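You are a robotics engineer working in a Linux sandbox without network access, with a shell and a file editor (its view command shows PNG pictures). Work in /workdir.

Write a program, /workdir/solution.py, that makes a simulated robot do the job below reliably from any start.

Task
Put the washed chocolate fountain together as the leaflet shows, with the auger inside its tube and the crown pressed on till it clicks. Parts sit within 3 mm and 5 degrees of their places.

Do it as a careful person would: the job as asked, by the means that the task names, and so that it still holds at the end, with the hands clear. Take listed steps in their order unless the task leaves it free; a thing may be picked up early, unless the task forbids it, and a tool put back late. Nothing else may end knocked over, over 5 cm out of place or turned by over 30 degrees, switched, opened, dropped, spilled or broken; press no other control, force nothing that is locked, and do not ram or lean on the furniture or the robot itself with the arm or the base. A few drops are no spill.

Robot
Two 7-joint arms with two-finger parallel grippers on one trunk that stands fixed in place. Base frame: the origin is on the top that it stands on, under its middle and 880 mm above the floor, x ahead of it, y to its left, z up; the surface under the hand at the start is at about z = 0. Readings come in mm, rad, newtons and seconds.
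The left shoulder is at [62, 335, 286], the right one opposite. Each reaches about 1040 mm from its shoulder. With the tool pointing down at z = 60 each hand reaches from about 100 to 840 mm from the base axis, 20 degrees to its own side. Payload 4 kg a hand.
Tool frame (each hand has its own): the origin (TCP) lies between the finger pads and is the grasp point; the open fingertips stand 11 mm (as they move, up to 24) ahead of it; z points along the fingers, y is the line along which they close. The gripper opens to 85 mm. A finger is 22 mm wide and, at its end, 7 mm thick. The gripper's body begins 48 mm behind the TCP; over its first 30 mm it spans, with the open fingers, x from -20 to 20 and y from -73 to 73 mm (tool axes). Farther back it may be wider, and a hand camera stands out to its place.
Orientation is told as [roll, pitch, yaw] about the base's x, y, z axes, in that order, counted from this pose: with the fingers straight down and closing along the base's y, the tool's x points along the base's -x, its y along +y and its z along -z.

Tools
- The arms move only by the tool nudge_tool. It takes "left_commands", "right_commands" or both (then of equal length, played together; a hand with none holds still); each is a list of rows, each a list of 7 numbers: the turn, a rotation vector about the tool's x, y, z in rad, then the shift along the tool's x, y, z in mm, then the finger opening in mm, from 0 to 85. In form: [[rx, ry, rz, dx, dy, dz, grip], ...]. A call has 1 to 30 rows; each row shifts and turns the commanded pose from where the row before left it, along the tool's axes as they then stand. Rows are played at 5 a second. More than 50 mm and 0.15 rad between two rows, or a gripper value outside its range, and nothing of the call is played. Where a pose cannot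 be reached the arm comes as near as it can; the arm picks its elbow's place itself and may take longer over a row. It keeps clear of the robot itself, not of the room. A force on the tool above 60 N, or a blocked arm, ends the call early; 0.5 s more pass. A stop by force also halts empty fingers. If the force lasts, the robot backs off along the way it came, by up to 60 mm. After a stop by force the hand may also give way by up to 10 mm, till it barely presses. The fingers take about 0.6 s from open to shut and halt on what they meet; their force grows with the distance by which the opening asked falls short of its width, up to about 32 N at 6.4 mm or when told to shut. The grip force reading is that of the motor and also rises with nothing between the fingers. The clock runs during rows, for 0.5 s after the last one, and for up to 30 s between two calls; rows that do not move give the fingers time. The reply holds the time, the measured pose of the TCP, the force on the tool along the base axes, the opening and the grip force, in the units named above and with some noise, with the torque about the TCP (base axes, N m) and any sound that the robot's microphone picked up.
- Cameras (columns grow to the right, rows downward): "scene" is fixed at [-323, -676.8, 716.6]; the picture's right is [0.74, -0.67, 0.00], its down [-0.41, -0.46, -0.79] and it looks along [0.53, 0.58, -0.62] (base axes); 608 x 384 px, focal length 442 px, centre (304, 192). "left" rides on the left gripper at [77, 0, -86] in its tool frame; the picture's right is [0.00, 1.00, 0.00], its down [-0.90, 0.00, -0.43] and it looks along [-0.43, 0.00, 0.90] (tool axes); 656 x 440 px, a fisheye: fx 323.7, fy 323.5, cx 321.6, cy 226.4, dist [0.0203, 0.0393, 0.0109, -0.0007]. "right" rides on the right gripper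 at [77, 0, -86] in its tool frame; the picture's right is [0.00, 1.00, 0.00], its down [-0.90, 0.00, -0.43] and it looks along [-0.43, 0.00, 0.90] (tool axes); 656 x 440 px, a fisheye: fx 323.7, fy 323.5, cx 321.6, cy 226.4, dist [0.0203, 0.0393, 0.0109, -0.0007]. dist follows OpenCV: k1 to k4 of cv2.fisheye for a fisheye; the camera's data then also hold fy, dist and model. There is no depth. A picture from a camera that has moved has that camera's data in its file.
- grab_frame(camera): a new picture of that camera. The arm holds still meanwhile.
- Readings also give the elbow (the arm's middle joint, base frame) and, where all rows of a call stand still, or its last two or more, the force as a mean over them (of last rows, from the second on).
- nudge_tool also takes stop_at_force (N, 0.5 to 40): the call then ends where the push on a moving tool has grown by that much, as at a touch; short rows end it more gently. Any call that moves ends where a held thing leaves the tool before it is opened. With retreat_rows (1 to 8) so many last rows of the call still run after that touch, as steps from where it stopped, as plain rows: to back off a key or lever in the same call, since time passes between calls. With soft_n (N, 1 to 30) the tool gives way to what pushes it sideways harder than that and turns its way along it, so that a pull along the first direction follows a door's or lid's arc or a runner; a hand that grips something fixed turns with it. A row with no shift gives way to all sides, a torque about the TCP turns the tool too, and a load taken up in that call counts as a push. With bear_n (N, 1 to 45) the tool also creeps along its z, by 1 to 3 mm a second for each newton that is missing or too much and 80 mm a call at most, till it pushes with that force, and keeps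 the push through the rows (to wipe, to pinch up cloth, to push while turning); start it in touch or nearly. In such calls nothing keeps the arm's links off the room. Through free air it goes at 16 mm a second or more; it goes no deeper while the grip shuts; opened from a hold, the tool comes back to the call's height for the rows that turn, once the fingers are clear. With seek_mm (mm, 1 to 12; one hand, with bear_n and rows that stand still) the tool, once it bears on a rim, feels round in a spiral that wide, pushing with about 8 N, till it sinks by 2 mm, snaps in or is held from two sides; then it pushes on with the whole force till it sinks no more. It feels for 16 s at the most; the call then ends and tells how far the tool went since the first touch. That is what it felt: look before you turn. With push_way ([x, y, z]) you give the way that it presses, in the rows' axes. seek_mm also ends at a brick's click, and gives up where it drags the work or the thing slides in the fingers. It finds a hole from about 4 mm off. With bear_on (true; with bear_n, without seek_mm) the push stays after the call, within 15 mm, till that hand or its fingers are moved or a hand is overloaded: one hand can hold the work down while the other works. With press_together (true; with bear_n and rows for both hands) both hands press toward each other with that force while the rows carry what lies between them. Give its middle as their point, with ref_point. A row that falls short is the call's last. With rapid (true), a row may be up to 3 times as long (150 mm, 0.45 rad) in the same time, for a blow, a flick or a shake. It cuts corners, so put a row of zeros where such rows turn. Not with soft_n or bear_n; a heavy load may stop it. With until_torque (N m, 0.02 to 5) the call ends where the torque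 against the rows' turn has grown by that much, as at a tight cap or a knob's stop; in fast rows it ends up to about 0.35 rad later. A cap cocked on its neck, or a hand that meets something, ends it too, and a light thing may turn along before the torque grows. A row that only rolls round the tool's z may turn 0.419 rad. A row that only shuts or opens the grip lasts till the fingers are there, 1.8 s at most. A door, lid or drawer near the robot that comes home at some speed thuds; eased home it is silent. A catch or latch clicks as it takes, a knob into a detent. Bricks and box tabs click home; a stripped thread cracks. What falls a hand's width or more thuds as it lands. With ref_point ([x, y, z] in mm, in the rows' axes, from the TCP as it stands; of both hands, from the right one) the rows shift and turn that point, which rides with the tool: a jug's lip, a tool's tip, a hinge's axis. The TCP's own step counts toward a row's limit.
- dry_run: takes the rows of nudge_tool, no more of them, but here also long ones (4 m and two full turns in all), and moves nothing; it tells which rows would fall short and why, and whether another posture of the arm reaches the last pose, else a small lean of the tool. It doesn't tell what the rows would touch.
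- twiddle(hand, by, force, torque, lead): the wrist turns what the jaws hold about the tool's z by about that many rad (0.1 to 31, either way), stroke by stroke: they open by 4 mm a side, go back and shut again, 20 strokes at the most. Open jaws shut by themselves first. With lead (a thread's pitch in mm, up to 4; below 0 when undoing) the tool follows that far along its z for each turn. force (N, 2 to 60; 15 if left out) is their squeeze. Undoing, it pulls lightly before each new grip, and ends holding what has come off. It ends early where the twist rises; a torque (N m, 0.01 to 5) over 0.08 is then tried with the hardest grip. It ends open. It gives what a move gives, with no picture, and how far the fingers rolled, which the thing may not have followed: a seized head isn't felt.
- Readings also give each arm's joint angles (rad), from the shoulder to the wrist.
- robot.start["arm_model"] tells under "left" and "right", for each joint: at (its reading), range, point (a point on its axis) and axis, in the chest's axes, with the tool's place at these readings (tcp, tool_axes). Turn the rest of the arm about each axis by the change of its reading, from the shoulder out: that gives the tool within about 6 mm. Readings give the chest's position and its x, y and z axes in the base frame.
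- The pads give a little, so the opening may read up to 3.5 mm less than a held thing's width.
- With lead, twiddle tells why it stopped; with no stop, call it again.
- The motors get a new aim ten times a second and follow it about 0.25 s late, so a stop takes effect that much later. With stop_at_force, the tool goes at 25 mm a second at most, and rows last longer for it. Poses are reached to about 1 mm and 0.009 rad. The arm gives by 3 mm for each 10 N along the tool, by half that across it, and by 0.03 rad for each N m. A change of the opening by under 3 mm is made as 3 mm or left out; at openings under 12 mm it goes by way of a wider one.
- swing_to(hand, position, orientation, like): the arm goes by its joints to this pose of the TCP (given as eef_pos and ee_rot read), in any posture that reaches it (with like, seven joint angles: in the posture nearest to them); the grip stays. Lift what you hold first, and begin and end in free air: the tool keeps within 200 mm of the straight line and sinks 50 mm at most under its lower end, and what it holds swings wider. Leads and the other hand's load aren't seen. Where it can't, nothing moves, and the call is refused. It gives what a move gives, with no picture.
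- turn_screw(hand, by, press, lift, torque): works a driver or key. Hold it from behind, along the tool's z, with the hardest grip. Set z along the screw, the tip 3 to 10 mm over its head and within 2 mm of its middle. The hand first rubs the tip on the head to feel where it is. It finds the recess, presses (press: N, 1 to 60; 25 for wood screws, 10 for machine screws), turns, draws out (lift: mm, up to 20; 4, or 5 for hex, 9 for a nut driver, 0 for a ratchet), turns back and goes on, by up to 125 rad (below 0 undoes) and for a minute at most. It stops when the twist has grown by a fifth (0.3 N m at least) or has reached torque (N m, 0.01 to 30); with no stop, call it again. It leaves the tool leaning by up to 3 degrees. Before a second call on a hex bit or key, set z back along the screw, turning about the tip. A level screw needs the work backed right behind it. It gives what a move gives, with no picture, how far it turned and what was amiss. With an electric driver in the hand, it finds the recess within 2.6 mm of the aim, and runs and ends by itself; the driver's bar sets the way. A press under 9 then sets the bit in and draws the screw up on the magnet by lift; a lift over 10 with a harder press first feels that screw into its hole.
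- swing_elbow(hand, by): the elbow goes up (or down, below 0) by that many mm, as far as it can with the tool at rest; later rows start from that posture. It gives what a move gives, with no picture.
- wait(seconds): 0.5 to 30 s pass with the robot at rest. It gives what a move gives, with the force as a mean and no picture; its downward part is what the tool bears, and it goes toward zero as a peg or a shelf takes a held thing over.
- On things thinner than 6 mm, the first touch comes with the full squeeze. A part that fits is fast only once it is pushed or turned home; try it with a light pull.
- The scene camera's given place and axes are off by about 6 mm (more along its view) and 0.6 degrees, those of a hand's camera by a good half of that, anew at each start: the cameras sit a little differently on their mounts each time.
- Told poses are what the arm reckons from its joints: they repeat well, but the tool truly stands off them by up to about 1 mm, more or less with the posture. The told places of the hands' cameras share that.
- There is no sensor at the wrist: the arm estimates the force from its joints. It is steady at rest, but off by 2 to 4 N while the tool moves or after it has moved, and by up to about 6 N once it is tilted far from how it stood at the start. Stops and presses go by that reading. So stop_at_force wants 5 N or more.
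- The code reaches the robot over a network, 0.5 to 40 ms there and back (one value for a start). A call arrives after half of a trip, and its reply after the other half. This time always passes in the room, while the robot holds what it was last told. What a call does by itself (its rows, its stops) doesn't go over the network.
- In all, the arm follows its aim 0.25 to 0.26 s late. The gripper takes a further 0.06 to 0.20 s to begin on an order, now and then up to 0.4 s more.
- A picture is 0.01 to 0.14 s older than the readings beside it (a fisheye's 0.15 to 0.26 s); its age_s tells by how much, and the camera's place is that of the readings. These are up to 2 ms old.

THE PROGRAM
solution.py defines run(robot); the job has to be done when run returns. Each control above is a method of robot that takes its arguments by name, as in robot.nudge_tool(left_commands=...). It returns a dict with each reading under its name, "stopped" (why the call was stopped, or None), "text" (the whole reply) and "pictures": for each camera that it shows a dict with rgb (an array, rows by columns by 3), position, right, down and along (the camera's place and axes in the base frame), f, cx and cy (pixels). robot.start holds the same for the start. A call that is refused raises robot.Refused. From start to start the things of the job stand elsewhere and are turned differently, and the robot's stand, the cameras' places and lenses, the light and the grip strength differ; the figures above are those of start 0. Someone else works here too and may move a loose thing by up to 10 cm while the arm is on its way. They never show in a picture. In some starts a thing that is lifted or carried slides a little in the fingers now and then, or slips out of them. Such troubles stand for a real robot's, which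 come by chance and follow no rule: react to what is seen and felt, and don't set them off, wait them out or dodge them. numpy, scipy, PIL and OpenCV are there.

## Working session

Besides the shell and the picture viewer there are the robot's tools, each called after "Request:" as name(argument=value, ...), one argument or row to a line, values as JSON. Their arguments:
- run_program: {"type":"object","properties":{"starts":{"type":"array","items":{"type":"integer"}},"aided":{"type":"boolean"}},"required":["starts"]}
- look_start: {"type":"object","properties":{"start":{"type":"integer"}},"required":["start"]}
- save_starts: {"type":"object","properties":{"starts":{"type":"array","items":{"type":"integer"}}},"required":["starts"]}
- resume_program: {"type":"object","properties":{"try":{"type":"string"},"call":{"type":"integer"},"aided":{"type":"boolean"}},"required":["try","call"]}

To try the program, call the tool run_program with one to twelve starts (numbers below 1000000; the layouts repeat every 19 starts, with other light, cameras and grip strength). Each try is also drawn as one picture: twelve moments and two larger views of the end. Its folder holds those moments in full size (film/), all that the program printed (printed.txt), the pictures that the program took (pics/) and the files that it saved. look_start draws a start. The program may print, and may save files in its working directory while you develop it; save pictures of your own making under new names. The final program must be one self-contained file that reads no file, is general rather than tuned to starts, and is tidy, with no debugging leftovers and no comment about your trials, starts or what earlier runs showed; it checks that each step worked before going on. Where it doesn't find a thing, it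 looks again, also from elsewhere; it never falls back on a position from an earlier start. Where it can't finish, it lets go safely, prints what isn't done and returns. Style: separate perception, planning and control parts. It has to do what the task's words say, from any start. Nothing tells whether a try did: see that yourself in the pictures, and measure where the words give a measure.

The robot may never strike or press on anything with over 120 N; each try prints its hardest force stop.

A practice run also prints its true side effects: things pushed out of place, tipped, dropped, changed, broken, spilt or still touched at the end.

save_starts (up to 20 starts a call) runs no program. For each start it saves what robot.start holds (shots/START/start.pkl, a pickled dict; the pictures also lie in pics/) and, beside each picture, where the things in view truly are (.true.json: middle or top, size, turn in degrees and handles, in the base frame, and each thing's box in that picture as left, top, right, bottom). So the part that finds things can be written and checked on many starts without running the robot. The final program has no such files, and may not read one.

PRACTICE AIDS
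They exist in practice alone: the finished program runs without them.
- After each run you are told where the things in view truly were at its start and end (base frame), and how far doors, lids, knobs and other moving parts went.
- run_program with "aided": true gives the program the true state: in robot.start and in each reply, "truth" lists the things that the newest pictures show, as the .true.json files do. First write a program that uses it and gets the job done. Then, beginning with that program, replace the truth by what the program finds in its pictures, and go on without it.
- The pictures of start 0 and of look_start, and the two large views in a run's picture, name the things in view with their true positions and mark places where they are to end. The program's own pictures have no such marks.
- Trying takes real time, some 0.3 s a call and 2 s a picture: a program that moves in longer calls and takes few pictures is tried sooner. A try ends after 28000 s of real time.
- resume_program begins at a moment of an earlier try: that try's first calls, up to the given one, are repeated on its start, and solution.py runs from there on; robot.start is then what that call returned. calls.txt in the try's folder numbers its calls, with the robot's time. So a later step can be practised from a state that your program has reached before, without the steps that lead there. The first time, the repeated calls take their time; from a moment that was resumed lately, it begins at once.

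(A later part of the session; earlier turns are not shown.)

Request:
run_program(
  starts=[96,97,98,100,101,104,125,126],
)

```text
start 96: the program ran to its end; ended at 451 s after 276 calls; force stops 0; side effects: none; picture: runs/034_start96/film.png
truly, at the start (base frame, mm): fountain motor base middle [272.0, 42.0, 40.0], turned -91.0 degrees; fountain bowl middle [251.0, -194.0, 16.0], turned 90.0 degrees; fountain auger middle [293.0, -438.0, 76.0], turned -97.0 degrees; fountain tube middle [426.0, -321.0, 71.0], turned 88.0 degrees; spacer collar middle [323.0, 447.0, 15.0], turned -56.0 degrees; large fountain tier middle [404.0, 331.0, 23.0], turned 174.0 degrees; middle fountain tier middle [400.0, 205.0, 23.0], turned -90.0 degrees; small fountain tier middle [280.0, 290.0, 23.0], turned -90.0 degrees; fountain crown middle [292.0, 164.0, 20.0], turned -46.0 degrees; fountain peg board middle [338.0, -443.0, 14.0], turned -97.0 degrees; beaker middle [450.0, -560.0, 55.0], turned -90.0 degrees; small shallow steel pan middle [560.0, -400.0, 33.0], turned -90.0 degrees; spray bottle trigger middle [633.0, -594.0, 225.0], turned to -0.0 degrees (shut 0.0, open 20.0); spray bottle middle [620.0, -560.0, 135.0], turned 110.0 degrees; highball glass middle [480.0, -690.0, 73.0], turned -90.0 degrees; fountain tier board middle [345.0, 290.0, 4.0], turned -90.0 degrees
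truly, at the end (base frame, mm): fountain motor base middle [272.0, 42.0, 40.0], turned -91.0 degrees; fountain bowl middle [273.0, 42.0, 71.0], turned 168.0 degrees; fountain auger middle [272.0, 42.0, 127.0], turned -88.0 degrees; fountain tube middle [273.0, 42.0, 130.0], turned 154.0 degrees; spacer collar middle [273.0, 42.0, 89.0], turned -160.0 degrees; large fountain tier middle [273.0, 42.0, 114.0], turned 106.0 degrees; middle fountain tier middle [273.0, 43.0, 144.0], turned -117.0 degrees; small fountain tier middle [273.0, 42.0, 174.0], turned -174.0 degrees; fountain crown middle [273.0, 42.0, 203.0], turned -43.0 degrees; hardness meter middle [247.0, -673.0, 9.0], turned -93.0 degrees; hardness meter power button middle [243.0, -754.0, 22.0], slid to -0.0 (shut 0.0, open 4.0); probe thermometer middle [327.0, -673.0, 9.0], turned -86.0 degrees; probe thermometer power button middle [332.0, -754.0, 22.0], slid to -0.0 (shut 0.0, open 4.0); beaker middle [450.0, -560.0, 55.0], turned -90.0 degrees; fountain peg board middle [338.0, -443.0, 14.0], turned -97.0 degrees; highball glass middle [480.0, -690.0, 73.0], turned -90.0 degrees
truly, parts that move: spray bottle trigger turns from 0 (shut) to 20 (open) degrees: -0 at the start, -0 to -0 on the way, -0 at the end; hardness meter power button slides from 0 (shut) to 4 (open) mm: -0 at the start, -0 to -0 on the way, -0 at the end; probe thermometer power button slides from 0 (shut) to 4 (open) mm: -0 at the start, -0 to -0 on the way, -0 at the end; fork drawer slides from 0 (shut) to 368 (open) mm: 0 at the start, 0 to 0 on the way, 0 at the end; spoon drawer slides from 0 (shut) to 368 (open) mm: 0 at the start, 0 to 0 on the way, 0 at the end
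The fountain is put together.

start 97: the program ran to its end; ended at 459 s after 293 calls; force stops 0; side effects: none; picture: runs/034_start97/film.png
truly, at the start (base frame, mm): fountain motor base middle [338.0, 13.0, 40.0], turned 168.0 degrees; fountain bowl middle [324.0, -183.0, 16.0], turned 12.0 degrees; fountain auger middle [242.0, -410.0, 76.0], turned -92.0 degrees; fountain tube middle [265.0, -317.0, 71.0], turned -1.0 degrees; spacer collar middle [251.0, 420.0, 18.0], turned -54.0 degrees; large fountain tier middle [383.0, 363.0, 23.0], turned -90.0 degrees; middle fountain tier middle [394.0, 203.0, 23.0], turned -90.0 degrees; small fountain tier middle [275.0, 289.0, 23.0], turned -90.0 degrees; fountain crown middle [301.0, 161.0, 20.0], turned 112.0 degrees; beaker middle [450.0, -560.0, 55.0], turned -90.0 degrees; fountain peg board middle [287.0, -412.0, 14.0], turned -92.0 degrees; fountain tier board middle [340.0, 288.0, 4.0], turned -90.0 degrees; small shallow steel pan middle [560.0, -400.0, 33.0], turned -90.0 degrees; spray bottle middle [620.0, -560.0, 135.0], turned 110.0 degrees; highball glass middle [480.0, -690.0, 73.0], turned -90.0 degrees; chocolate fountain leaflet middle [579.0, 289.0, 133.0], turned -91.0 degrees
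truly, at the end (base frame, mm): fountain motor base middle [338.0, 13.0, 40.0], turned 168.0 degrees; fountain bowl middle [339.0, 14.0, 71.0], turned 41.0 degrees; fountain auger middle [338.0, 13.0, 127.0], turned -152.0 degrees; fountain tube middle [339.0, 13.0, 130.0], turned 87.0 degrees; large fountain tier middle [339.0, 13.0, 114.0], turned -133.0 degrees; middle fountain tier middle [339.0, 13.0, 144.0], turned -118.0 degrees; small fountain tier middle [339.0, 13.0, 174.0], turned -154.0 degrees; fountain crown middle [339.0, 13.0, 203.0], turned 36.0 degrees; hardness meter middle [247.0, -673.0, 9.0], turned -93.0 degrees; hardness meter power button middle [243.0, -754.0, 22.0], slid to -0.0 (shut 0.0, open 4.0); probe thermometer middle [327.0, -673.0, 9.0], turned -86.0 degrees; probe thermometer power button middle [332.0, -754.0, 22.0], slid to -0.0 (shut 0.0, open 4.0); beaker middle [450.0, -560.0, 55.0], turned -90.0 degrees; fountain peg board middle [287.0, -412.0, 14.0], turned -92.0 degrees; highball glass middle [480.0, -690.0, 73.0], turned -90.0 degrees; wiping cloth middle [281.0, -921.0, 1.0], its own corners [[216.0, -806.0, 1.0], [212.0, -1026.0, 2.0], [224.0, -1032.0, 3.0], [220.0, -812.0, 3.0]], 53% lying open
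truly, parts that move: hardness meter power button slides from 0 (shut) to 4 (open) mm: -0 at the start, -0 to -0 on the way, -0 at the end; probe thermometer power button slides from 0 (shut) to 4 (open) mm: -0 at the start, -0 to -0 on the way, -0 at the end; spray bottle trigger turns from 0 (shut) to 20 (open) degrees: -0 at the start, -0 to -0 on the way, -0 at the end; fork drawer slides from 0 (shut) to 368 (open) mm: 0 at the start, 0 to 0 on the way, 0 at the end
The fountain is put together.

start 98: the program ran to its end; ended at 497 s after 302 calls; force stops 0; side effects: none; picture: runs/034_start98/film.png
truly, at the start (base frame, mm): fountain motor base middle [346.0, 51.0, 40.0], turned -85.0 degrees; fountain bowl middle [259.0, -187.0, 16.0], turned 131.0 degrees; fountain auger middle [316.0, -424.0, 76.0], turned -91.0 degrees; fountain tube middle [285.0, -342.0, 71.0], turned 109.0 degrees; spacer collar middle [269.0, 420.0, 18.0], turned -92.0 degrees; large fountain tier middle [385.0, 381.0, 23.0], turned -92.0 degrees; middle fountain tier middle [392.0, 221.0, 23.0], turned -92.0 degrees; small fountain tier middle [252.0, 320.0, 23.0], turned 134.0 degrees; fountain crown middle [254.0, 216.0, 20.0], turned 99.0 degrees; fountain peg board middle [361.0, -425.0, 14.0], turned -91.0 degrees; beaker middle [450.0, -560.0, 55.0], turned -90.0 degrees; small shallow steel pan middle [560.0, -400.0, 33.0], turned -90.0 degrees; spray bottle trigger middle [633.0, -594.0, 225.0], turned to -0.0 degrees (shut 0.0, open 20.0); spray bottle middle [620.0, -560.0, 135.0], turned 110.0 degrees; highball glass middle [480.0, -690.0, 73.0], turned -90.0 degrees; probe thermometer middle [327.0, -673.0, 9.0], turned -86.0 degrees
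truly, at the end (base frame, mm): fountain motor base middle [346.0, 51.0, 40.0], turned -85.0 degrees; fountain bowl middle [347.0, 51.0, 71.0], turned -159.0 degrees; fountain auger middle [346.0, 51.0, 127.0], turned -124.0 degrees; fountain tube middle [347.0, 52.0, 130.0], turned -166.0 degrees; large fountain tier middle [348.0, 52.0, 114.0], turned -164.0 degrees; middle fountain tier middle [347.0, 51.0, 144.0], turned -125.0 degrees; small fountain tier middle [348.0, 51.0, 174.0], turned 24.0 degrees; fountain crown middle [347.0, 52.0, 203.0], turned 60.0 degrees; hardness meter middle [247.0, -673.0, 9.0], turned -93.0 degrees; hardness meter power button middle [243.0, -754.0, 22.0], slid to -0.0 (shut 0.0, open 4.0); probe thermometer middle [327.0, -673.0, 9.0], turned -86.0 degrees; probe thermometer power button middle [332.0, -754.0, 22.0], slid to -0.0 (shut 0.0, open 4.0); beaker middle [450.0, -560.0, 55.0], turned -90.0 degrees; highball glass middle [480.0, -690.0, 73.0], turned -90.0 degrees; fountain peg board middle [361.0, -425.0, 14.0], turned -91.0 degrees; spray bottle trigger middle [633.0, -594.0, 225.0], turned to -0.0 degrees (shut 0.0, open 20.0)
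truly, parts that move: spray bottle trigger turns from 0 (shut) to 20 (open) degrees: -0 at the start, -0 to -0 on the way, -0 at the end; hardness meter power button slides from 0 (shut) to 4 (open) mm: -0 at the start, -0 to -0 on the way, -0 at the end; probe thermometer power button slides from 0 (shut) to 4 (open) mm: -0 at the start, -0 to -0 on the way, -0 at the end; spoon drawer slides from 0 (shut) to 368 (open) mm: 0 at the start, 0 to 0 on the way, 0 at the end; fork drawer slides from 0 (shut) to 368 (open) mm: 0 at the start, 0 to 0 on the way, 0 at the end
The fountain is put together.

start 100: the program ran to its end; ended at 459 s after 271 calls; force stops 0; side effects: none; picture: runs/034_start100/film.png
truly, at the start (base frame, mm): fountain motor base middle [278.0, -69.0, 40.0], turned -112.0 degrees; fountain bowl middle [207.0, -269.0, 16.0], turned -90.0 degrees; fountain auger middle [207.0, -481.0, 76.0], turned -95.0 degrees; fountain tube middle [354.0, -387.0, 71.0], turned 139.0 degrees; spacer collar middle [179.0, 394.0, 15.0], turned -117.0 degrees; large fountain tier middle [335.0, 320.0, 23.0], turned -93.0 degrees; middle fountain tier middle [325.0, 187.0, 23.0], turned 90.0 degrees; small fountain tier middle [224.0, 251.0, 23.0], turned -93.0 degrees; fountain crown middle [211.0, 174.0, 20.0], turned 5.0 degrees; beaker middle [400.0, -610.0, 55.0], turned -90.0 degrees; fountain peg board middle [252.0, -485.0, 14.0], turned -95.0 degrees; chocolate fountain leaflet middle [530.0, 250.0, 133.0], turned -90.0 degrees; highball glass middle [430.0, -740.0, 73.0], turned -90.0 degrees; probe thermometer middle [277.0, -723.0, 9.0], turned -86.0 degrees; hardness meter middle [197.0, -723.0, 9.0], turned -93.0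 degrees; probe thermometer power button middle [282.0, -804.0, 22.0], slid to -0.0 (shut 0.0, open 4.0)
truly, at the end (base frame, mm): fountain motor base middle [278.0, -69.0, 40.0], turned -112.0 degrees; fountain bowl middle [278.0, -69.0, 71.0], turned -30.0 degrees; fountain auger middle [278.0, -69.0, 127.0], turned -127.0 degrees; fountain tube middle [278.0, -69.0, 130.0], turned -156.0 degrees; large fountain tier middle [279.0, -69.0, 114.0], turned 168.0 degrees; middle fountain tier middle [278.0, -70.0, 144.0], turned 26.0 degrees; small fountain tier middle [279.0, -69.0, 174.0], turned 179.0 degrees; fountain crown middle [278.0, -69.0, 203.0], turned -122.0 degrees; beaker middle [400.0, -610.0, 55.0], turned -90.0 degrees; fountain peg board middle [252.0, -485.0, 14.0], turned -95.0 degrees; hardness meter middle [197.0, -723.0, 9.0], turned -93.0 degrees; probe thermometer middle [277.0, -723.0, 9.0], turned -86.0 degrees; hardness meter power button middle [193.0, -804.0, 22.0], slid to -0.0 (shut 0.0, open 4.0); probe thermometer power button middle [282.0, -804.0, 22.0], slid to -0.0 (shut 0.0, open 4.0); highball glass middle [430.0, -740.0, 73.0], turned -90.0 degrees; spray bottle middle [570.0, -610.0, 135.0], turned 110.0 degrees
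truly, parts that move: probe thermometer power button slides from 0 (shut) to 4 (open) mm: -0 at the start, -0 to -0 on the way, -0 at the end; hardness meter power button slides from 0 (shut) to 4 (open) mm: -0 at the start, -0 to -0 on the way, -0 at the end; spray bottle trigger turns from 0 (shut) to 20 (open) degrees: -0 at the start, -0 to -0 on the way, -0 at the end; spoon drawer slides from 0 (shut) to 368 (open) mm: 0 at the start, 0 to 0 on the way, 0 at the end; fork drawer slides from 0 (shut) to 368 (open) mm: 0 at the start, 0 to 0 on the way, 0 at the end
The fountain is put together.

start 101: the program ran to its end; ended at 454 s after 268 calls; force stops 0; side effects: none; picture: runs/034_start101/film.png
truly, at the start (base frame, mm): fountain motor base middle [269.0, 70.0, 40.0], turned -70.0 degrees; fountain bowl middle [250.0, -122.0, 16.0], turned 2.0 degrees; fountain auger middle [261.0, -392.0, 76.0], turned -89.0 degrees; fountain tube middle [361.0, -280.0, 71.0], turned 10.0 degrees; spacer collar middle [226.0, 462.0, 18.0], turned 87.0 degrees; large fountain tier middle [342.0, 418.0, 23.0], turned -88.0 degrees; middle fountain tier middle [359.0, 258.0, 23.0], turned -88.0 degrees; small fountain tier middle [207.0, 352.0, 23.0], turned -93.0 degrees; fountain crown middle [267.0, 223.0, 20.0], turned -12.0 degrees; beaker middle [400.0, -510.0, 55.0], turned -90.0 degrees; highball glass middle [430.0, -640.0, 73.0], turned -90.0 degrees; probe thermometer middle [277.0, -623.0, 9.0], turned -86.0 degrees; probe thermometer power button middle [282.0, -704.0, 22.0], slid to -0.0 (shut 0.0, open 4.0); hardness meter middle [197.0, -623.0, 9.0], turned -93.0 degrees; hardness meter power button middle [193.0, -704.0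, 22.0], slid to -0.0 (shut 0.0, open 4.0); fountain tier board middle [302.0, 342.0, 4.0], turned -88.0 degrees
truly, at the end (base frame, mm): fountain motor base middle [269.0, 70.0, 40.0], turned -70.0 degrees; fountain bowl middle [269.0, 71.0, 71.0], turned 115.0 degrees; fountain auger middle [269.0, 70.0, 127.0], turned -101.0 degrees; fountain tube middle [269.0, 71.0, 130.0], turned 89.0 degrees; spacer collar middle [270.0, 72.0, 89.0], turned -52.0 degrees; large fountain tier middle [269.0, 71.0, 114.0], turned -165.0 degrees; middle fountain tier middle [270.0, 71.0, 144.0], turned -135.0 degrees; small fountain tier middle [269.0, 72.0, 174.0], turned -54.0 degrees; fountain crown middle [269.0, 71.0, 203.0], turned -26.0 degrees; hardness meter power button middle [193.0, -704.0, 22.0], slid to -0.0 (shut 0.0, open 4.0); hardness meter middle [197.0, -623.0, 9.0], turned -93.0 degrees; probe thermometer power button middle [282.0, -704.0, 22.0], slid to -0.0 (shut 0.0, open 4.0); probe thermometer middle [277.0, -623.0, 9.0], turned -86.0 degrees; highball glass middle [430.0, -640.0, 73.0], turned -90.0 degrees; beaker middle [400.0, -510.0, 55.0], turned -90.0 degrees; fountain peg board middle [306.0, -391.0, 14.0], turned -89.0 degrees
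truly, parts that move: probe thermometer power button slides from 0 (shut) to 4 (open) mm: -0 at the start, -0 to -0 on the way, -0 at the end; hardness meter power button slides from 0 (shut) to 4 (open) mm: -0 at the start, -0 to -0 on the way, -0 at the end; spray bottle trigger turns from 0 (shut) to 20 (open) degrees: -0 at the start, -0 to -0 on the way, -0 at the end; spoon drawer slides from 0 (shut) to 368 (open) mm: 0 at the start, 0 to 0 on the way, 0 at the end; fork drawer slides from 0 (shut) to 368 (open) mm: 0 at the start, 0 to 0 on the way, 0 at the end
The fountain is put together.

start 104: the program ran to its end; ended at 441 s after 281 calls; force stops 0; side effects: none; picture: runs/034_start104/film.png
truly, at the start (base frame, mm): fountain motor base middle [262.0, 11.0, 40.0], turned -60.0 degrees; fountain bowl middle [247.0, -194.0, 16.0], turned 178.0 degrees; fountain auger middle [276.0, -404.0, 76.0], turned -66.0 degrees; fountain tube middle [381.0, -401.0, 79.0], turned 107.0 degrees; spacer collar middle [253.0, 423.0, 18.0], turned -112.0 degrees; large fountain tier middle [387.0, 363.0, 23.0], turned -87.0 degrees; middle fountain tier middle [396.0, 204.0, 23.0], turned -91.0 degrees; small fountain tier middle [256.0, 279.0, 23.0], turned -173.0 degrees; fountain crown middle [289.0, 178.0, 20.0], turned -87.0 degrees; beaker middle [450.0, -560.0, 55.0], turned -90.0 degrees; fountain peg board middle [317.0, -386.0, 14.0], turned -66.0 degrees; fountain tier board middle [349.0, 286.0, 4.0], turned -87.0 degrees; small shallow steel pan middle [560.0, -400.0, 33.0], turned -90.0 degrees; spray bottle middle [620.0, -560.0, 135.0], turned 110.0 degrees; highball glass middle [480.0, -690.0, 73.0], turned -90.0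 degrees; chocolate fountain leaflet middle [580.0, 300.0, 133.0], turned -90.0 degrees
truly, at the end (base frame, mm): fountain motor base middle [262.0, 11.0, 40.0], turned -60.0 degrees; fountain bowl middle [261.0, 11.0, 71.0], turned -149.0 degrees; fountain auger middle [262.0, 11.0, 127.0], turned -56.0 degrees; fountain tube middle [261.0, 11.0, 130.0], turned 136.0 degrees; large fountain tier middle [261.0, 11.0, 114.0], turned -165.0 degrees; middle fountain tier middle [261.0, 11.0, 144.0], turned -157.0 degrees; small fountain tier middle [262.0, 11.0, 174.0], turned 112.0 degrees; fountain crown middle [261.0, 11.0, 203.0], turned -122.0 degrees; hardness meter middle [247.0, -673.0, 9.0], turned -93.0 degrees; hardness meter power button middle [243.0, -754.0, 22.0], slid to -0.0 (shut 0.0, open 4.0); probe thermometer middle [327.0, -673.0, 9.0], turned -86.0 degrees; probe thermometer power button middle [332.0, -754.0, 22.0], slid to -0.0 (shut 0.0, open 4.0); beaker middle [450.0, -560.0, 55.0], turned -90.0 degrees; highball glass middle [480.0, -690.0, 73.0], turned -90.0 degrees; fountain peg board middle [317.0, -386.0, 14.0], turned -66.0 degrees; wiping cloth middle [281.0, -921.0, 1.0], its own corners [[216.0, -806.0, 1.0], [212.0, -1026.0, 2.0], [224.0, -1032.0, 3.0], [220.0, -812.0, 3.0]], 53% lying open
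truly, parts that move: hardness meter power button slides from 0 (shut) to 4 (open) mm: -0 at the start, -0 to -0 on the way, -0 at the end; probe thermometer power button slides from 0 (shut) to 4 (open) mm: -0 at the start, -0 to -0 on the way, -0 at the end; spray bottle trigger turns from 0 (shut) to 20 (open) degrees: -0 at the start, -0 to -0 on the way, -0 at the end; fork drawer slides from 0 (shut) to 368 (open) mm: 0 at the start, 0 to 0 on the way, 0 at the end
The fountain is put together.

start 125: the program ran to its end; ended at 872 s after 477 calls; force stops 0; side effects: none; picture: runs/034_start125/film.png
truly, at the start (base frame, mm): fountain motor base middle [289.0, 15.0, 40.0], turned -95.0 degrees; fountain bowl middle [278.0, -168.0, 16.0], turned 86.0 degrees; fountain auger middle [302.0, -410.0, 76.0], turned -76.0 degrees; fountain tube middle [363.0, -534.0, 16.0], turned 12.0 degrees; spacer collar middle [225.0, 380.0, 17.0], turned -4.0 degrees; large fountain tier middle [382.0, 374.0, 23.0], turned -88.0 degrees; middle fountain tier middle [372.0, 186.0, 23.0], turned 179.0 degrees; small fountain tier middle [278.0, 295.0, 23.0], turned -88.0 degrees; fountain crown middle [243.0, 186.0, 20.0], turned -34.0 degrees; fountain peg board middle [345.0, -399.0, 14.0], turned -76.0 degrees; beaker middle [450.0, -560.0, 55.0], turned -90.0 degrees; fountain tier board middle [343.0, 297.0, 4.0], turned -88.0 degrees; small shallow steel pan middle [560.0, -400.0, 33.0], turned -90.0 degrees; spray bottle middle [620.0, -560.0, 135.0], turned 110.0 degrees; highball glass middle [480.0, -690.0, 73.0], turned -90.0 degrees; chocolate fountain leaflet middle [574.0, 285.0, 133.0], turned -90.0 degrees
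truly, at the end (base frame, mm): fountain motor base middle [289.0, 15.0, 40.0], turned -95.0 degrees; fountain bowl middle [289.0, 15.0, 71.0], turned 174.0 degrees; fountain auger middle [288.0, 15.0, 127.0], turned -16.0 degrees; fountain tube middle [289.0, 15.0, 130.0], turned -29.0 degrees; spacer collar middle [289.0, 14.0, 89.0], turned -79.0 degrees; large fountain tier middle [289.0, 15.0, 114.0], turned -174.0 degrees; middle fountain tier middle [288.0, 14.0, 144.0], turned 153.0 degrees; small fountain tier middle [289.0, 14.0, 174.0], turned -175.0 degrees; fountain crown middle [289.0, 15.0, 203.0], turned -102.0 degrees; hardness meter middle [247.0, -673.0, 9.0], turned -93.0 degrees; hardness meter power button middle [243.0, -754.0, 22.0], slid to -0.0 (shut 0.0, open 4.0); probe thermometer middle [327.0, -673.0, 9.0], turned -86.0 degrees; probe thermometer power button middle [332.0, -754.0, 22.0], slid to -0.0 (shut 0.0, open 4.0); beaker middle [451.0, -560.0, 55.0], turned -90.0 degrees; highball glass middle [480.0, -690.0, 73.0], turned -90.0 degrees; fountain peg board middle [345.0, -399.0, 14.0], turned -76.0 degrees
truly, parts that move: hardness meter power button slides from 0 (shut) to 4 (open) mm: -0 at the start, -0 to -0 on the way, -0 at the end; probe thermometer power button slides from 0 (shut) to 4 (open) mm: -0 at the start, -0 to -0 on the way, -0 at the end; spray bottle trigger turns from 0 (shut) to 20 (open) degrees: -0 at the start, -0 to -0 on the way, -0 at the end; spoon drawer slides from 0 (shut) to 368 (open) mm: 0 at the start, 0 to 0 on the way, 0 at the end; fork drawer slides from 0 (shut) to 368 (open) mm: 0 at the start, 0 to 0 on the way, 0 at the end; test kit drawer slides from 0 (shut) to 368 (open) mm: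 0 at the start, 0 to 0 on the way, 0 at the end
Trouble: the auger slipped out of the right hand
Trouble: neither hand can take the auger
Trouble: the auger slipped out of the right hand
The fountain is put together.

start 126: the program ran to its end; ended at 545 s after 317 calls; force stops 0; side effects: none; picture: runs/034_start126/film.png
truly, at the start (base frame, mm): fountain motor base middle [285.0, 17.0, 40.0], turned 97.0 degrees; fountain bowl middle [267.0, -180.0, 16.0], turned 77.0 degrees; fountain auger middle [273.0, -385.0, 76.0], turned -83.0 degrees; fountain tube middle [250.0, -229.0, 39.0], turned 18.0 degrees; spacer collar middle [258.0, 418.0, 18.0], turned -94.0 degrees; large fountain tier middle [388.0, 394.0, 23.0], turned -7.0 degrees; middle fountain tier middle [373.0, 214.0, 23.0], turned -94.0 degrees; small fountain tier middle [260.0, 307.0, 23.0], turned -94.0 degrees; fountain crown middle [261.0, 181.0, 20.0], turned 10.0 degrees; beaker middle [450.0, -560.0, 55.0], turned -90.0 degrees; fountain peg board middle [318.0, -380.0, 14.0], turned -83.0 degrees; small shallow steel pan middle [560.0, -400.0, 33.0], turned -90.0 degrees; fountain tier board middle [325.0, 302.0, 4.0], turned -94.0 degrees; spray bottle middle [620.0, -560.0, 135.0], turned 110.0 degrees; highball glass middle [480.0, -690.0, 73.0], turned -90.0 degrees; chocolate fountain leaflet middle [580.0, 287.0, 133.0], turned -89.0 degrees
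truly, at the end (base frame, mm): fountain motor base middle [285.0, 17.0, 40.0], turned 97.0 degrees; fountain bowl middle [284.0, 18.0, 71.0], turned 178.0 degrees; fountain auger middle [285.0, 18.0, 127.0], turned -85.0 degrees; fountain tube middle [284.0, 18.0, 130.0], turned -17.0 degrees; large fountain tier middle [284.0, 18.0, 114.0], turned -77.0 degrees; middle fountain tier middle [284.0, 18.0, 144.0], turned -120.0 degrees; small fountain tier middle [284.0, 19.0, 174.0], turned -163.0 degrees; fountain crown middle [284.0, 18.0, 203.0], turned -62.0 degrees; hardness meter middle [247.0, -673.0, 9.0], turned -93.0 degrees; hardness meter power button middle [243.0, -754.0, 22.0], slid to -0.0 (shut 0.0, open 4.0); probe thermometer middle [327.0, -673.0, 9.0], turned -86.0 degrees; probe thermometer power button middle [332.0, -754.0, 22.0], slid to -0.0 (shut 0.0, open 4.0); beaker middle [450.0, -560.0, 55.0], turned -90.0 degrees; highball glass middle [480.0, -690.0, 73.0], turned -90.0 degrees; fountain peg board middle [318.0, -380.0, 14.0], turned -83.0 degrees; spray bottle trigger middle [633.0, -594.0, 225.0], turned to -0.0 degrees (shut 0.0, open 20.0)
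truly, parts that move: hardness meter power button slides from 0 (shut) to 4 (open) mm: -0 at the start, -0 to -0 on the way, -0 at the end; probe thermometer power button slides from 0 (shut) to 4 (open) mm: -0 at the start, -0 to -0 on the way, -0 at the end; spray bottle trigger turns from 0 (shut) to 20 (open) degrees: -0 at the start, -0 to -0 on the way, -0 at the end; fork drawer slides from 0 (shut) to 368 (open) mm: 0 at the start, 0 to 0 on the way, 0 at the end; spoon drawer slides from 0 (shut) to 368 (open) mm: 0 at the start, 0 to 0 on the way, 0 at the end; test kit drawer slides from 0 (shut) to 368 (open) mm: 0 at the start, 0 to 0 on the way, 0 at the end
Trouble: the middle tier slipped out of the right hand
The fountain is put together.
```

Request:
run_program(
  starts=[114,118,121,122,130,105,108,110],
)

```text
start 114: the program ran to its end; ended at 487 s after 294 calls; force stops 0; side effects: none; picture: runs/035_start114/film.png
truly, at the start (base frame, mm): fountain motor base middle [290.0, 26.0, 40.0], turned -8.0 degrees; fountain bowl middle [300.0, -199.0, 16.0], turned -119.0 degrees; fountain auger middle [324.0, -397.0, 76.0], turned -84.0 degrees; fountain tube middle [202.0, -474.0, 16.0], turned -66.0 degrees; spacer collar middle [264.0, 431.0, 18.0], turned -95.0 degrees; large fountain tier middle [397.0, 379.0, 23.0], turned -90.0 degrees; middle fountain tier middle [397.0, 191.0, 23.0], turned 177.0 degrees; small fountain tier middle [249.0, 311.0, 23.0], turned 143.0 degrees; fountain crown middle [289.0, 200.0, 20.0], turned -90.0 degrees; fountain peg board middle [368.0, -392.0, 14.0], turned -84.0 degrees; beaker middle [450.0, -560.0, 55.0], turned -90.0 degrees; small shallow steel pan middle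 [560.0, -400.0, 33.0], turned -90.0 degrees; spray bottle trigger middle [633.0, -594.0, 225.0], turned to -0.0 degrees (shut 0.0, open 20.0); spray bottle middle [620.0, -560.0, 135.0], turned 110.0 degrees; highball glass middle [480.0, -690.0, 73.0], turned -90.0 degrees; chocolate fountain leaflet middle [580.0, 300.0, 133.0], turned -90.0 degrees
truly, at the end (base frame, mm): fountain motor base middle [290.0, 26.0, 40.0], turned -8.0 degrees; fountain bowl middle [290.0, 26.0, 71.0], turned -31.0 degrees; fountain auger middle [290.0, 26.0, 127.0], turned -31.0 degrees; fountain tube middle [291.0, 25.0, 130.0], turned -105.0 degrees; spacer collar middle [291.0, 25.0, 89.0], turned -144.0 degrees; large fountain tier middle [292.0, 25.0, 114.0], turned -164.0 degrees; middle fountain tier middle [291.0, 25.0, 144.0], turned 147.0 degrees; small fountain tier middle [291.0, 25.0, 174.0], turned 55.0 degrees; fountain crown middle [291.0, 25.0, 203.0], turned -131.0 degrees; hardness meter middle [247.0, -673.0, 9.0], turned -93.0 degrees; hardness meter power button middle [243.0, -754.0, 22.0], slid to -0.0 (shut 0.0, open 4.0); probe thermometer middle [327.0, -673.0, 9.0], turned -86.0 degrees; probe thermometer power button middle [332.0, -754.0, 22.0], slid to -0.0 (shut 0.0, open 4.0); beaker middle [450.0, -560.0, 55.0], turned -90.0 degrees; highball glass middle [480.0, -690.0, 73.0], turned -90.0 degrees; fountain peg board middle [368.0, -392.0, 14.0], turned -84.0 degrees
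truly, parts that move: spray bottle trigger turns from 0 (shut) to 20 (open) degrees: -0 at the start, -0 to -0 on the way, -0 at the end; hardness meter power button slides from 0 (shut) to 4 (open) mm: -0 at the start, -0 to -0 on the way, -0 at the end; probe thermometer power button slides from 0 (shut) to 4 (open) mm: -0 at the start, -0 to -0 on the way, -0 at the end; spoon drawer slides from 0 (shut) to 368 (open) mm: 0 at the start, 0 to 0 on the way, 0 at the end; fork drawer slides from 0 (shut) to 368 (open) mm: 0 at the start, 0 to 0 on the way, 0 at the end
The fountain is put together.

start 118: the program ran to its end; ended at 591 s after 349 calls; force stops 0; side effects: none; picture: runs/035_start118/film.png
truly, at the start (base frame, mm): fountain motor base middle [294.0, 76.0, 40.0], turned 170.0 degrees; fountain bowl middle [205.0, -153.0, 16.0], turned 40.0 degrees; fountain auger middle [247.0, -350.0, 76.0], turned -107.0 degrees; fountain tube middle [276.0, -518.0, 16.0], turned 161.0 degrees; spacer collar middle [228.0, 490.0, 17.0], turned -107.0 degrees; large fountain tier middle [337.0, 415.0, 23.0], turned -90.0 degrees; middle fountain tier middle [329.0, 293.0, 23.0], turned -4.0 degrees; small fountain tier middle [180.0, 343.0, 22.0], turned -124.0 degrees; fountain crown middle [193.0, 226.0, 20.0], turned -164.0 degrees; beaker middle [400.0, -510.0, 55.0], turned -90.0 degrees; highball glass middle [430.0, -640.0, 73.0], turned -90.0 degrees; probe thermometer middle [284.0, -624.0, 9.0], turned -94.0 degrees; probe thermometer power button middle [278.0, -705.0, 22.0], slid to -0.0 (shut 0.0, open 4.0); hardness meter middle [202.0, -625.0, 9.0], turned -89.0 degrees; hardness meter power button middle [203.0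, -707.0, 22.0], slid to -0.0 (shut 0.0, open 4.0); fountain peg board middle [290.0, -363.0, 14.0], turned -107.0 degrees
truly, at the end (base frame, mm): fountain motor base middle [294.0, 76.0, 40.0], turned 170.0 degrees; fountain bowl middle [294.0, 77.0, 71.0], turned -107.0 degrees; fountain auger middle [294.0, 76.0, 127.0], turned 15.0 degrees; fountain tube middle [294.0, 76.0, 130.0], turned -150.0 degrees; large fountain tier middle [294.0, 77.0, 114.0], turned -163.0 degrees; middle fountain tier middle [294.0, 76.0, 144.0], turned -71.0 degrees; small fountain tier middle [294.0, 77.0, 174.0], turned 130.0 degrees; fountain crown middle [294.0, 76.0, 203.0], turned 158.0 degrees; hardness meter power button middle [203.0, -707.0, 22.0], slid to -0.0 (shut 0.0, open 4.0); hardness meter middle [202.0, -625.0, 9.0], turned -89.0 degrees; probe thermometer power button middle [278.0, -705.0, 22.0], slid to -0.0 (shut 0.0, open 4.0); probe thermometer middle [285.0, -624.0, 9.0], turned -95.0 degrees; highball glass middle [430.0, -640.0, 73.0], turned -90.0 degrees; beaker middle [400.0, -510.0, 55.0], turned -90.0 degrees; fountain peg board middle [290.0, -363.0, 14.0], turned -107.0 degrees; wiping cloth middle [231.0, -871.0, 1.0], its own corners [[166.0, -756.0, 1.0], [162.0, -976.0, 2.0], [174.0, -982.0, 3.0], [170.0, -762.0, 3.0]], 53% lying open
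truly, parts that move: probe thermometer power button slides from 0 (shut) to 4 (open) mm: -0 at the start, -0 to -0 on the way, -0 at the end; hardness meter power button slides from 0 (shut) to 4 (open) mm: -0 at the start, -0 to -0 on the way, -0 at the end; spray bottle trigger turns from 0 (shut) to 20 (open) degrees: -0 at the start, -0 to -0 on the way, -0 at the end; spoon drawer slides from 0 (shut) to 368 (open) mm: 0 at the start, 0 to 0 on the way, 0 at the end; fork drawer slides from 0 (shut) to 368 (open) mm: 0 at the start, 0 to 0 on the way, 0 at the end
Trouble: the middle tier is not where it was
The fountain is put together.

start 121: the program ran to its end; ended at 564 s after 321 calls; force stops 0; side effects: none; picture: runs/035_start121/film.png
truly, at the start (base frame, mm): fountain motor base middle [291.0, 51.0, 40.0], turned 22.0 degrees; fountain bowl middle [227.0, -175.0, 16.0], turned -173.0 degrees; fountain auger middle [274.0, -371.0, 76.0], turned -92.0 degrees; fountain tube middle [307.0, -512.0, 17.0], turned 0.0 degrees; spacer collar middle [196.0, 486.0, 18.0], turned -97.0 degrees; large fountain tier middle [353.0, 411.0, 23.0], turned -5.0 degrees; middle fountain tier middle [329.0, 269.0, 23.0], turned -97.0 degrees; small fountain tier middle [220.0, 368.0, 23.0], turned -97.0 degrees; fountain crown middle [185.0, 268.0, 20.0], turned -26.0 degrees; beaker middle [400.0, -510.0, 55.0], turned -90.0 degrees; highball glass middle [430.0, -640.0, 73.0], turned -90.0 degrees; probe thermometer middle [273.0, -623.0, 9.0], turned -81.0 degrees; probe thermometer power button middle [285.0, -703.0, 22.0], slid to -0.0 (shut 0.0, open 4.0); hardness meter middle [197.0, -623.0, 9.0], turned -93.0 degrees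; hardness meter power button middle [193.0, -704.0, 22.0], slid to -0.0 (shut 0.0, open 4.0); chocolate fountain leaflet middle [532.0, 370.0, 133.0], turned -90.0 degrees
truly, at the end (base frame, mm): fountain motor base middle [291.0, 51.0, 40.0], turned 22.0 degrees; fountain bowl middle [291.0, 51.0, 71.0], turned -86.0 degrees; fountain auger middle [291.0, 51.0, 127.0], turned 27.0 degrees; fountain tube middle [290.0, 51.0, 130.0], turned 10.0 degrees; large fountain tier middle [291.0, 51.0, 114.0], turned -91.0 degrees; middle fountain tier middle [290.0, 51.0, 144.0], turned -173.0 degrees; small fountain tier middle [291.0, 51.0, 174.0], turned 174.0 degrees; fountain crown middle [290.0, 51.0, 203.0], turned -149.0 degrees; hardness meter power button middle [193.0, -704.0, 22.0], slid to -0.0 (shut 0.0, open 4.0); hardness meter middle [197.0, -623.0, 9.0], turned -93.0 degrees; probe thermometer power button middle [285.0, -703.0, 22.0], slid to -0.0 (shut 0.0, open 4.0); probe thermometer middle [273.0, -623.0, 9.0], turned -81.0 degrees; highball glass middle [430.0, -640.0, 73.0], turned -90.0 degrees; beaker middle [400.0, -510.0, 55.0], turned -90.0 degrees; fountain tier board middle [285.0, 360.0, 4.0], turned -97.0 degrees; fountain peg board middle [319.0, -372.0, 14.0], turned -92.0 degrees
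truly, parts that move: probe thermometer power button slides from 0 (shut) to 4 (open) mm: -0 at the start, -0 to -0 on the way, -0 at the end; hardness meter power button slides from 0 (shut) to 4 (open) mm: -0 at the start, -0 to -0 on the way, -0 at the end; spray bottle trigger turns from 0 (shut) to 20 (open) degrees: -0 at the start, -0 to -0 on the way, -0 at the end; spoon drawer slides from 0 (shut) to 368 (open) mm: 0 at the start, 0 to 0 on the way, 0 at the end; fork drawer slides from 0 (shut) to 368 (open) mm: 0 at the start, 0 to 0 on the way, 0 at the end
Trouble: the bowl is not where it was
The fountain is put together.

start 122: the program ran to its end; ended at 777 s after 433 calls; force stops 0; side effects: none; picture: runs/035_start122/film.png
truly, at the start (base frame, mm): fountain motor base middle [292.0, 107.0, 40.0], turned -87.0 degrees; fountain bowl middle [346.0, -95.0, 16.0], turned 0.0 degrees; fountain auger middle [243.0, -353.0, 76.0], turned -61.0 degrees; fountain tube middle [366.0, -436.0, 16.0], turned 25.0 degrees; spacer collar middle [275.0, 450.0, 18.0], turned -147.0 degrees; large fountain tier middle [391.0, 518.0, 22.0], turned -77.0 degrees; middle fountain tier middle [391.0, 281.0, 23.0], turned -90.0 degrees; small fountain tier middle [271.0, 366.0, 23.0], turned -90.0 degrees; fountain crown middle [271.0, 261.0, 20.0], turned -90.0 degrees; beaker middle [457.0, -478.0, 55.0], turned -63.0 degrees; highball glass middle [480.0, -590.0, 73.0], turned -90.0 degrees; fountain peg board middle [282.0, -331.0, 14.0], turned -61.0 degrees; spray bottle trigger middle [633.0, -494.0, 225.0], turned to -0.0 degrees (shut 0.0, open 20.0); probe thermometer middle [327.0, -573.0, 9.0], turned -86.0 degrees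; spray bottle middle [620.0, -460.0, 135.0], turned 110.0 degrees; hardness meter middle [247.0, -573.0, 9.0], turned -93.0 degrees
truly, at the end (base frame, mm): fountain motor base middle [292.0, 107.0, 40.0], turned -87.0 degrees; fountain bowl middle [292.0, 107.0, 71.0], turned 180.0 degrees; fountain auger middle [292.0, 107.0, 127.0], turned 56.0 degrees; fountain tube middle [292.0, 106.0, 130.0], turned 22.0 degrees; spacer collar middle [292.0, 106.0, 89.0], turned -32.0 degrees; large fountain tier middle [292.0, 107.0, 114.0], turned -25.0 degrees; middle fountain tier middle [291.0, 107.0, 144.0], turned -107.0 degrees; small fountain tier middle [292.0, 107.0, 174.0], turned -150.0 degrees; fountain crown middle [292.0, 106.0, 203.0], turned -123.0 degrees; hardness meter power button middle [243.0, -654.0, 22.0], slid to -0.0 (shut 0.0, open 4.0); hardness meter middle [247.0, -573.0, 9.0], turned -93.0 degrees; probe thermometer power button middle [332.0, -654.0, 22.0], slid to -0.0 (shut 0.0, open 4.0); probe thermometer middle [327.0, -573.0, 9.0], turned -86.0 degrees; highball glass middle [480.0, -590.0, 73.0], turned -90.0 degrees; wiping cloth middle [281.0, -821.0, 1.0], its own corners [[216.0, -706.0, 1.0], [212.0, -926.0, 2.0], [224.0, -932.0, 3.0], [220.0, -712.0, 3.0]], 53% lying open; beaker middle [458.0, -478.0, 55.0], turned -63.0 degrees
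truly, parts that move: spray bottle trigger turns from 0 (shut) to 20 (open) degrees: -0 at the start, -0 to -0 on the way, -0 at the end; hardness meter power button slides from 0 (shut) to 4 (open) mm: -0 at the start, -0 to -0 on the way, -0 at the end; probe thermometer power button slides from 0 (shut) to 4 (open) mm: -0 at the start, -0 to -0 on the way, -0 at the end; spoon drawer slides from 0 (shut) to 368 (open) mm: 0 at the start, 0 to 0 on the way, 0 at the end; fork drawer slides from 0 (shut) to 368 (open) mm: 0 at the start, 0 to 0 on the way, 0 at the end
Trouble: the tube slipped out of the left hand
Trouble: the large tier slipped out of the left hand
Trouble: the small tier is not where it was
The fountain is put together.

start 130: the program ran to its end; ended at 529 s after 320 calls; force stops 0; side effects: none; picture: runs/035_start130/film.png
truly, at the start (base frame, mm): fountain motor base middle [277.0, 34.0, 40.0], turned -94.0 degrees; fountain bowl middle [294.0, -193.0, 16.0], turned 128.0 degrees; fountain auger middle [279.0, -404.0, 76.0], turned -91.0 degrees; fountain tube middle [343.0, -539.0, 17.0], turned 178.0 degrees; spacer collar middle [233.0, 427.0, 18.0], turned 45.0 degrees; large fountain tier middle [370.0, 370.0, 23.0], turned -89.0 degrees; middle fountain tier middle [386.0, 210.0, 23.0], turned -89.0 degrees; small fountain tier middle [246.0, 299.0, 23.0], turned 102.0 degrees; fountain crown middle [266.0, 188.0, 20.0], turned -89.0 degrees; fountain peg board middle [324.0, -404.0, 14.0], turned -91.0 degrees; beaker middle [450.0, -560.0, 55.0], turned -90.0 degrees; small shallow steel pan middle [560.0, -400.0, 33.0], turned -90.0 degrees; spray bottle trigger middle [633.0, -594.0, 225.0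], turned to -0.0 degrees (shut 0.0, open 20.0); spray bottle middle [620.0, -560.0, 135.0], turned 110.0 degrees; highball glass middle [480.0, -690.0, 73.0], turned -90.0 degrees; fountain tier board middle [329.0, 294.0, 4.0], turned -89.0 degrees
truly, at the end (base frame, mm): fountain motor base middle [277.0, 34.0, 40.0], turned -94.0 degrees; fountain bowl middle [277.0, 34.0, 71.0], turned -151.0 degrees; fountain auger middle [277.0, 34.0, 127.0], turned -94.0 degrees; fountain tube middle [277.0, 33.0, 130.0], turned 134.0 degrees; large fountain tier middle [277.0, 34.0, 114.0], turned -175.0 degrees; middle fountain tier middle [277.0, 33.0, 144.0], turned -121.0 degrees; small fountain tier middle [277.0, 33.0, 174.0], turned 32.0 degrees; fountain crown middle [277.0, 33.0, 203.0], turned -139.0 degrees; hardness meter middle [247.0, -673.0, 9.0], turned -93.0 degrees; hardness meter power button middle [243.0, -754.0, 22.0], slid to -0.0 (shut 0.0, open 4.0); probe thermometer middle [323.0, -672.0, 9.0], turned -90.0 degrees; probe thermometer power button middle [324.0, -754.0, 22.0], slid to -0.0 (shut 0.0, open 4.0); beaker middle [450.0, -560.0, 55.0], turned -90.0 degrees; highball glass middle [480.0, -690.0, 73.0], turned -90.0 degrees; fountain peg board middle [324.0, -404.0, 14.0], turned -91.0 degrees; spray bottle trigger middle [633.0, -594.0, 225.0], turned to -0.0 degrees (shut 0.0, open 20.0)
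truly, parts that move: spray bottle trigger turns from 0 (shut) to 20 (open) degrees: -0 at the start, -0 to -0 on the way, -0 at the end; hardness meter power button slides from 0 (shut) to 4 (open) mm: -0 at the start, -0 to -0 on the way, -0 at the end; probe thermometer power button slides from 0 (shut) to 4 (open) mm: -0 at the start, -0 to -0 on the way, -0 at the end; spoon drawer slides from 0 (shut) to 368 (open) mm: 0 at the start, 0 to 0 on the way, 0 at the end; fork drawer slides from 0 (shut) to 368 (open) mm: 0 at the start, 0 to 0 on the way, 0 at the end
Trouble: the fingers did not close on the tube alone
The fountain is put together.

start 105: the program ran to its end; ended at 644 s after 356 calls; force stops 0; side effects: none; picture: runs/035_start105/film.png
truly, at the start (base frame, mm): fountain motor base middle [282.0, 34.0, 40.0], turned -97.0 degrees; fountain bowl middle [321.0, -179.0, 16.0], turned 102.0 degrees; fountain auger middle [326.0, -449.0, 76.0], turned -80.0 degrees; fountain tube middle [394.0, -338.0, 71.0], turned -16.0 degrees; spacer collar middle [242.0, 436.0, 17.0], turned 27.0 degrees; large fountain tier middle [380.0, 371.0, 23.0], turned -87.0 degrees; middle fountain tier middle [402.0, 212.0, 23.0], turned -87.0 degrees; small fountain tier middle [277.0, 289.0, 23.0], turned -87.0 degrees; fountain crown middle [278.0, 163.0, 20.0], turned -114.0 degrees; fountain peg board middle [371.0, -441.0, 14.0], turned -80.0 degrees; beaker middle [450.0, -560.0, 55.0], turned -90.0 degrees; small shallow steel pan middle [560.0, -400.0, 33.0], turned -90.0 degrees; spray bottle middle [620.0, -560.0, 135.0], turned 110.0 degrees; highball glass middle [480.0, -690.0, 73.0], turned -90.0 degrees; fountain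 tier board middle [342.0, 293.0, 4.0], turned -87.0 degrees; probe thermometer middle [327.0, -673.0, 9.0], turned -86.0 degrees
truly, at the end (base frame, mm): fountain motor base middle [282.0, 34.0, 40.0], turned -97.0 degrees; fountain bowl middle [282.0, 33.0, 71.0], turned 159.0 degrees; fountain auger middle [282.0, 33.0, 127.0], turned -41.0 degrees; fountain tube middle [282.0, 33.0, 130.0], turned 47.0 degrees; spacer collar middle [283.0, 33.0, 89.0], turned 104.0 degrees; large fountain tier middle [283.0, 33.0, 114.0], turned -172.0 degrees; middle fountain tier middle [282.0, 32.0, 144.0], turned -134.0 degrees; small fountain tier middle [283.0, 33.0, 174.0], turned -151.0 degrees; fountain crown middle [282.0, 33.0, 203.0], turned -124.0 degrees; hardness meter middle [247.0, -673.0, 9.0], turned -93.0 degrees; hardness meter power button middle [243.0, -754.0, 22.0], slid to -0.0 (shut 0.0, open 4.0); probe thermometer middle [327.0, -673.0, 9.0], turned -86.0 degrees; probe thermometer power button middle [332.0, -754.0, 22.0], slid to -0.0 (shut 0.0, open 4.0); beaker middle [450.0, -560.0, 55.0], turned -90.0 degrees; highball glass middle [480.0, -690.0, 73.0], turned -90.0 degrees; fountain peg board middle [371.0, -441.0, 14.0], turned -80.0 degrees
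truly, parts that move: hardness meter power button slides from 0 (shut) to 4 (open) mm: -0 at the start, -0 to -0 on the way, -0 at the end; probe thermometer power button slides from 0 (shut) to 4 (open) mm: -0 at the start, -0 to -0 on the way, -0 at the end; spray bottle trigger turns from 0 (shut) to 20 (open) degrees: -0 at the start, -0 to -0 on the way, -0 at the end; spoon drawer slides from 0 (shut) to 368 (open) mm: 0 at the start, 0 to 0 on the way, 0 at the end; fork drawer slides from 0 (shut) to 368 (open) mm: 0 at the start, 0 to 0 on the way, 0 at the end
Trouble: the spacer collar is not where it was
Trouble: neither hand can take the spacer collar
Trouble: neither hand can take the spacer collar
The fountain is put together.

start 108: the program ran to its end; ended at 457 s after 271 calls; force stops 0; side effects: none; picture: runs/035_start108/film.png
truly, at the start (base frame, mm): fountain motor base middle [176.0, 62.0, 40.0], turned -9.0 degrees; fountain bowl middle [238.0, -159.0, 16.0], turned 50.0 degrees; fountain auger middle [277.0, -349.0, 76.0], turned -89.0 degrees; fountain tube middle [336.0, -426.0, 71.0], turned 141.0 degrees; spacer collar middle [191.0, 460.0, 15.0], turned -11.0 degrees; large fountain tier middle [350.0, 448.0, 23.0], turned -5.0 degrees; middle fountain tier middle [349.0, 306.0, 23.0], turned -61.0 degrees; small fountain tier middle [213.0, 346.0, 23.0], turned -166.0 degrees; fountain crown middle [230.0, 218.0, 20.0], turned -92.0 degrees; beaker middle [400.0, -510.0, 55.0], turned -90.0 degrees; highball glass middle [430.0, -640.0, 73.0], turned -90.0 degrees; probe thermometer middle [277.0, -623.0, 9.0], turned -86.0 degrees; probe thermometer power button middle [282.0, -704.0, 22.0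], slid to -0.0 (shut 0.0, open 4.0); hardness meter middle [197.0, -623.0, 9.0], turned -93.0 degrees; hardness meter power button middle [193.0, -704.0, 22.0], slid to -0.0 (shut 0.0, open 4.0); chocolate fountain leaflet middle [534.0, 330.0, 133.0], turned -90.0 degrees
truly, at the end (base frame, mm): fountain motor base middle [176.0, 62.0, 40.0], turned -9.0 degrees; fountain bowl middle [176.0, 63.0, 71.0], turned -161.0 degrees; fountain auger middle [176.0, 63.0, 127.0], turned 15.0 degrees; fountain tube middle [176.0, 63.0, 130.0], turned -171.0 degrees; spacer collar middle [176.0, 63.0, 89.0], turned -8.0 degrees; large fountain tier middle [175.0, 62.0, 114.0], turned -84.0 degrees; middle fountain tier middle [177.0, 63.0, 144.0], turned -106.0 degrees; small fountain tier middle [176.0, 63.0, 174.0], turned 112.0 degrees; fountain crown middle [176.0, 63.0, 203.0], turned -152.0 degrees; hardness meter power button middle [193.0, -704.0, 22.0], slid to -0.0 (shut 0.0, open 4.0); hardness meter middle [197.0, -623.0, 9.0], turned -93.0 degrees; probe thermometer power button middle [282.0, -704.0, 22.0], slid to -0.0 (shut 0.0, open 4.0); probe thermometer middle [277.0, -623.0, 9.0], turned -86.0 degrees; highball glass middle [430.0, -640.0, 73.0], turned -90.0 degrees; beaker middle [400.0, -510.0, 55.0], turned -90.0 degrees; wiping cloth middle [231.0, -871.0, 1.0], its own corners [[166.0, -756.0, 1.0], [162.0, -976.0, 2.0], [174.0, -982.0, 3.0], [170.0, -762.0, 3.0]], 53% lying open
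truly, parts that move: probe thermometer power button slides from 0 (shut) to 4 (open) mm: -0 at the start, -0 to -0 on the way, -0 at the end; hardness meter power button slides from 0 (shut) to 4 (open) mm: -0 at the start, -0 to -0 on the way, -0 at the end; spray bottle trigger turns from 0 (shut) to 20 (open) degrees: -0 at the start, -0 to -0 on the way, -0 at the end; spoon drawer slides from 0 (shut) to 368 (open) mm: 0 at the start, 0 to 0 on the way, 0 at the end; fork drawer slides from 0 (shut) to 368 (open) mm: 0 at the start, 0 to 0 on the way, 0 at the end
The fountain is put together.

start 110: the program ran to its end; ended at 539 s after 315 calls; force stops 0; side effects: none; picture: runs/035_start110/film.png
truly, at the start (base frame, mm): fountain motor base middle [267.0, 24.0, 40.0], turned -102.0 degrees; fountain bowl middle [288.0, -190.0, 16.0], turned -98.0 degrees; fountain auger middle [276.0, -429.0, 76.0], turned -66.0 degrees; fountain tube middle [350.0, -355.0, 79.0], turned 117.0 degrees; spacer collar middle [256.0, 431.0, 16.0], turned 3.0 degrees; large fountain tier middle [385.0, 363.0, 23.0], turned -86.0 degrees; middle fountain tier middle [409.0, 205.0, 23.0], turned -86.0 degrees; small fountain tier middle [275.0, 306.0, 23.0], turned -105.0 degrees; fountain crown middle [308.0, 171.0, 20.0], turned 54.0 degrees; fountain tier board middle [348.0, 286.0, 4.0], turned -86.0 degrees; coffee cup middle [518.0, -48.0, 33.0], turned -148.0 degrees; cutlery pot middle [625.0, -40.0, 65.0], turned -90.0 degrees; chocolate fountain leaflet middle [580.0, 300.0, 133.0], turned -90.0 degrees; soup bowl middle [575.0, -195.0, 28.0], turned 64.0 degrees; fountain peg board middle [317.0, -411.0, 14.0], turned -66.0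 degrees
truly, at the end (base frame, mm): fountain motor base middle [267.0, 24.0, 40.0], turned -102.0 degrees; fountain bowl middle [266.0, 24.0, 71.0], turned 14.0 degrees; fountain auger middle [267.0, 24.0, 127.0], turned -53.0 degrees; fountain tube middle [266.0, 24.0, 130.0], turned -177.0 degrees; spacer collar middle [266.0, 24.0, 89.0], turned -106.0 degrees; large fountain tier middle [266.0, 24.0, 114.0], turned -153.0 degrees; middle fountain tier middle [266.0, 24.0, 144.0], turned -135.0 degrees; small fountain tier middle [266.0, 24.0, 174.0], turned -162.0 degrees; fountain crown middle [266.0, 24.0, 203.0], turned 39.0 degrees; hardness meter middle [247.0, -673.0, 9.0], turned -93.0 degrees; hardness meter power button middle [243.0, -754.0, 22.0], slid to -0.0 (shut 0.0, open 4.0); probe thermometer middle [327.0, -673.0, 9.0], turned -86.0 degrees; probe thermometer power button middle [332.0, -754.0, 22.0], slid to -0.0 (shut 0.0, open 4.0); beaker middle [450.0, -560.0, 55.0], turned -90.0 degrees; highball glass middle [480.0, -690.0, 73.0], turned -90.0 degrees; fountain peg board middle [317.0, -411.0, 14.0], turned -66.0 degrees
truly, parts that move: spoon drawer slides from 0 (shut) to 368 (open) mm: 0 at the start, 0 to 0 on the way, 0 at the end; probe thermometer power button slides from 0 (shut) to 4 (open) mm: -0 at the start, -0 to -0 on the way, -0 at the end; spray bottle trigger turns from 0 (shut) to 20 (open) degrees: -0 at the start, -0 to -0 on the way, -0 at the end; hardness meter power button slides from 0 (shut) to 4 (open) mm: -0 at the start, -0 to -0 on the way, -0 at the end; fork drawer slides from 0 (shut) to 368 (open) mm: 0 at the start, 0 to 0 on the way, 0 at the end
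Trouble: the bowl slipped out of the left hand
The fountain is put together.
```

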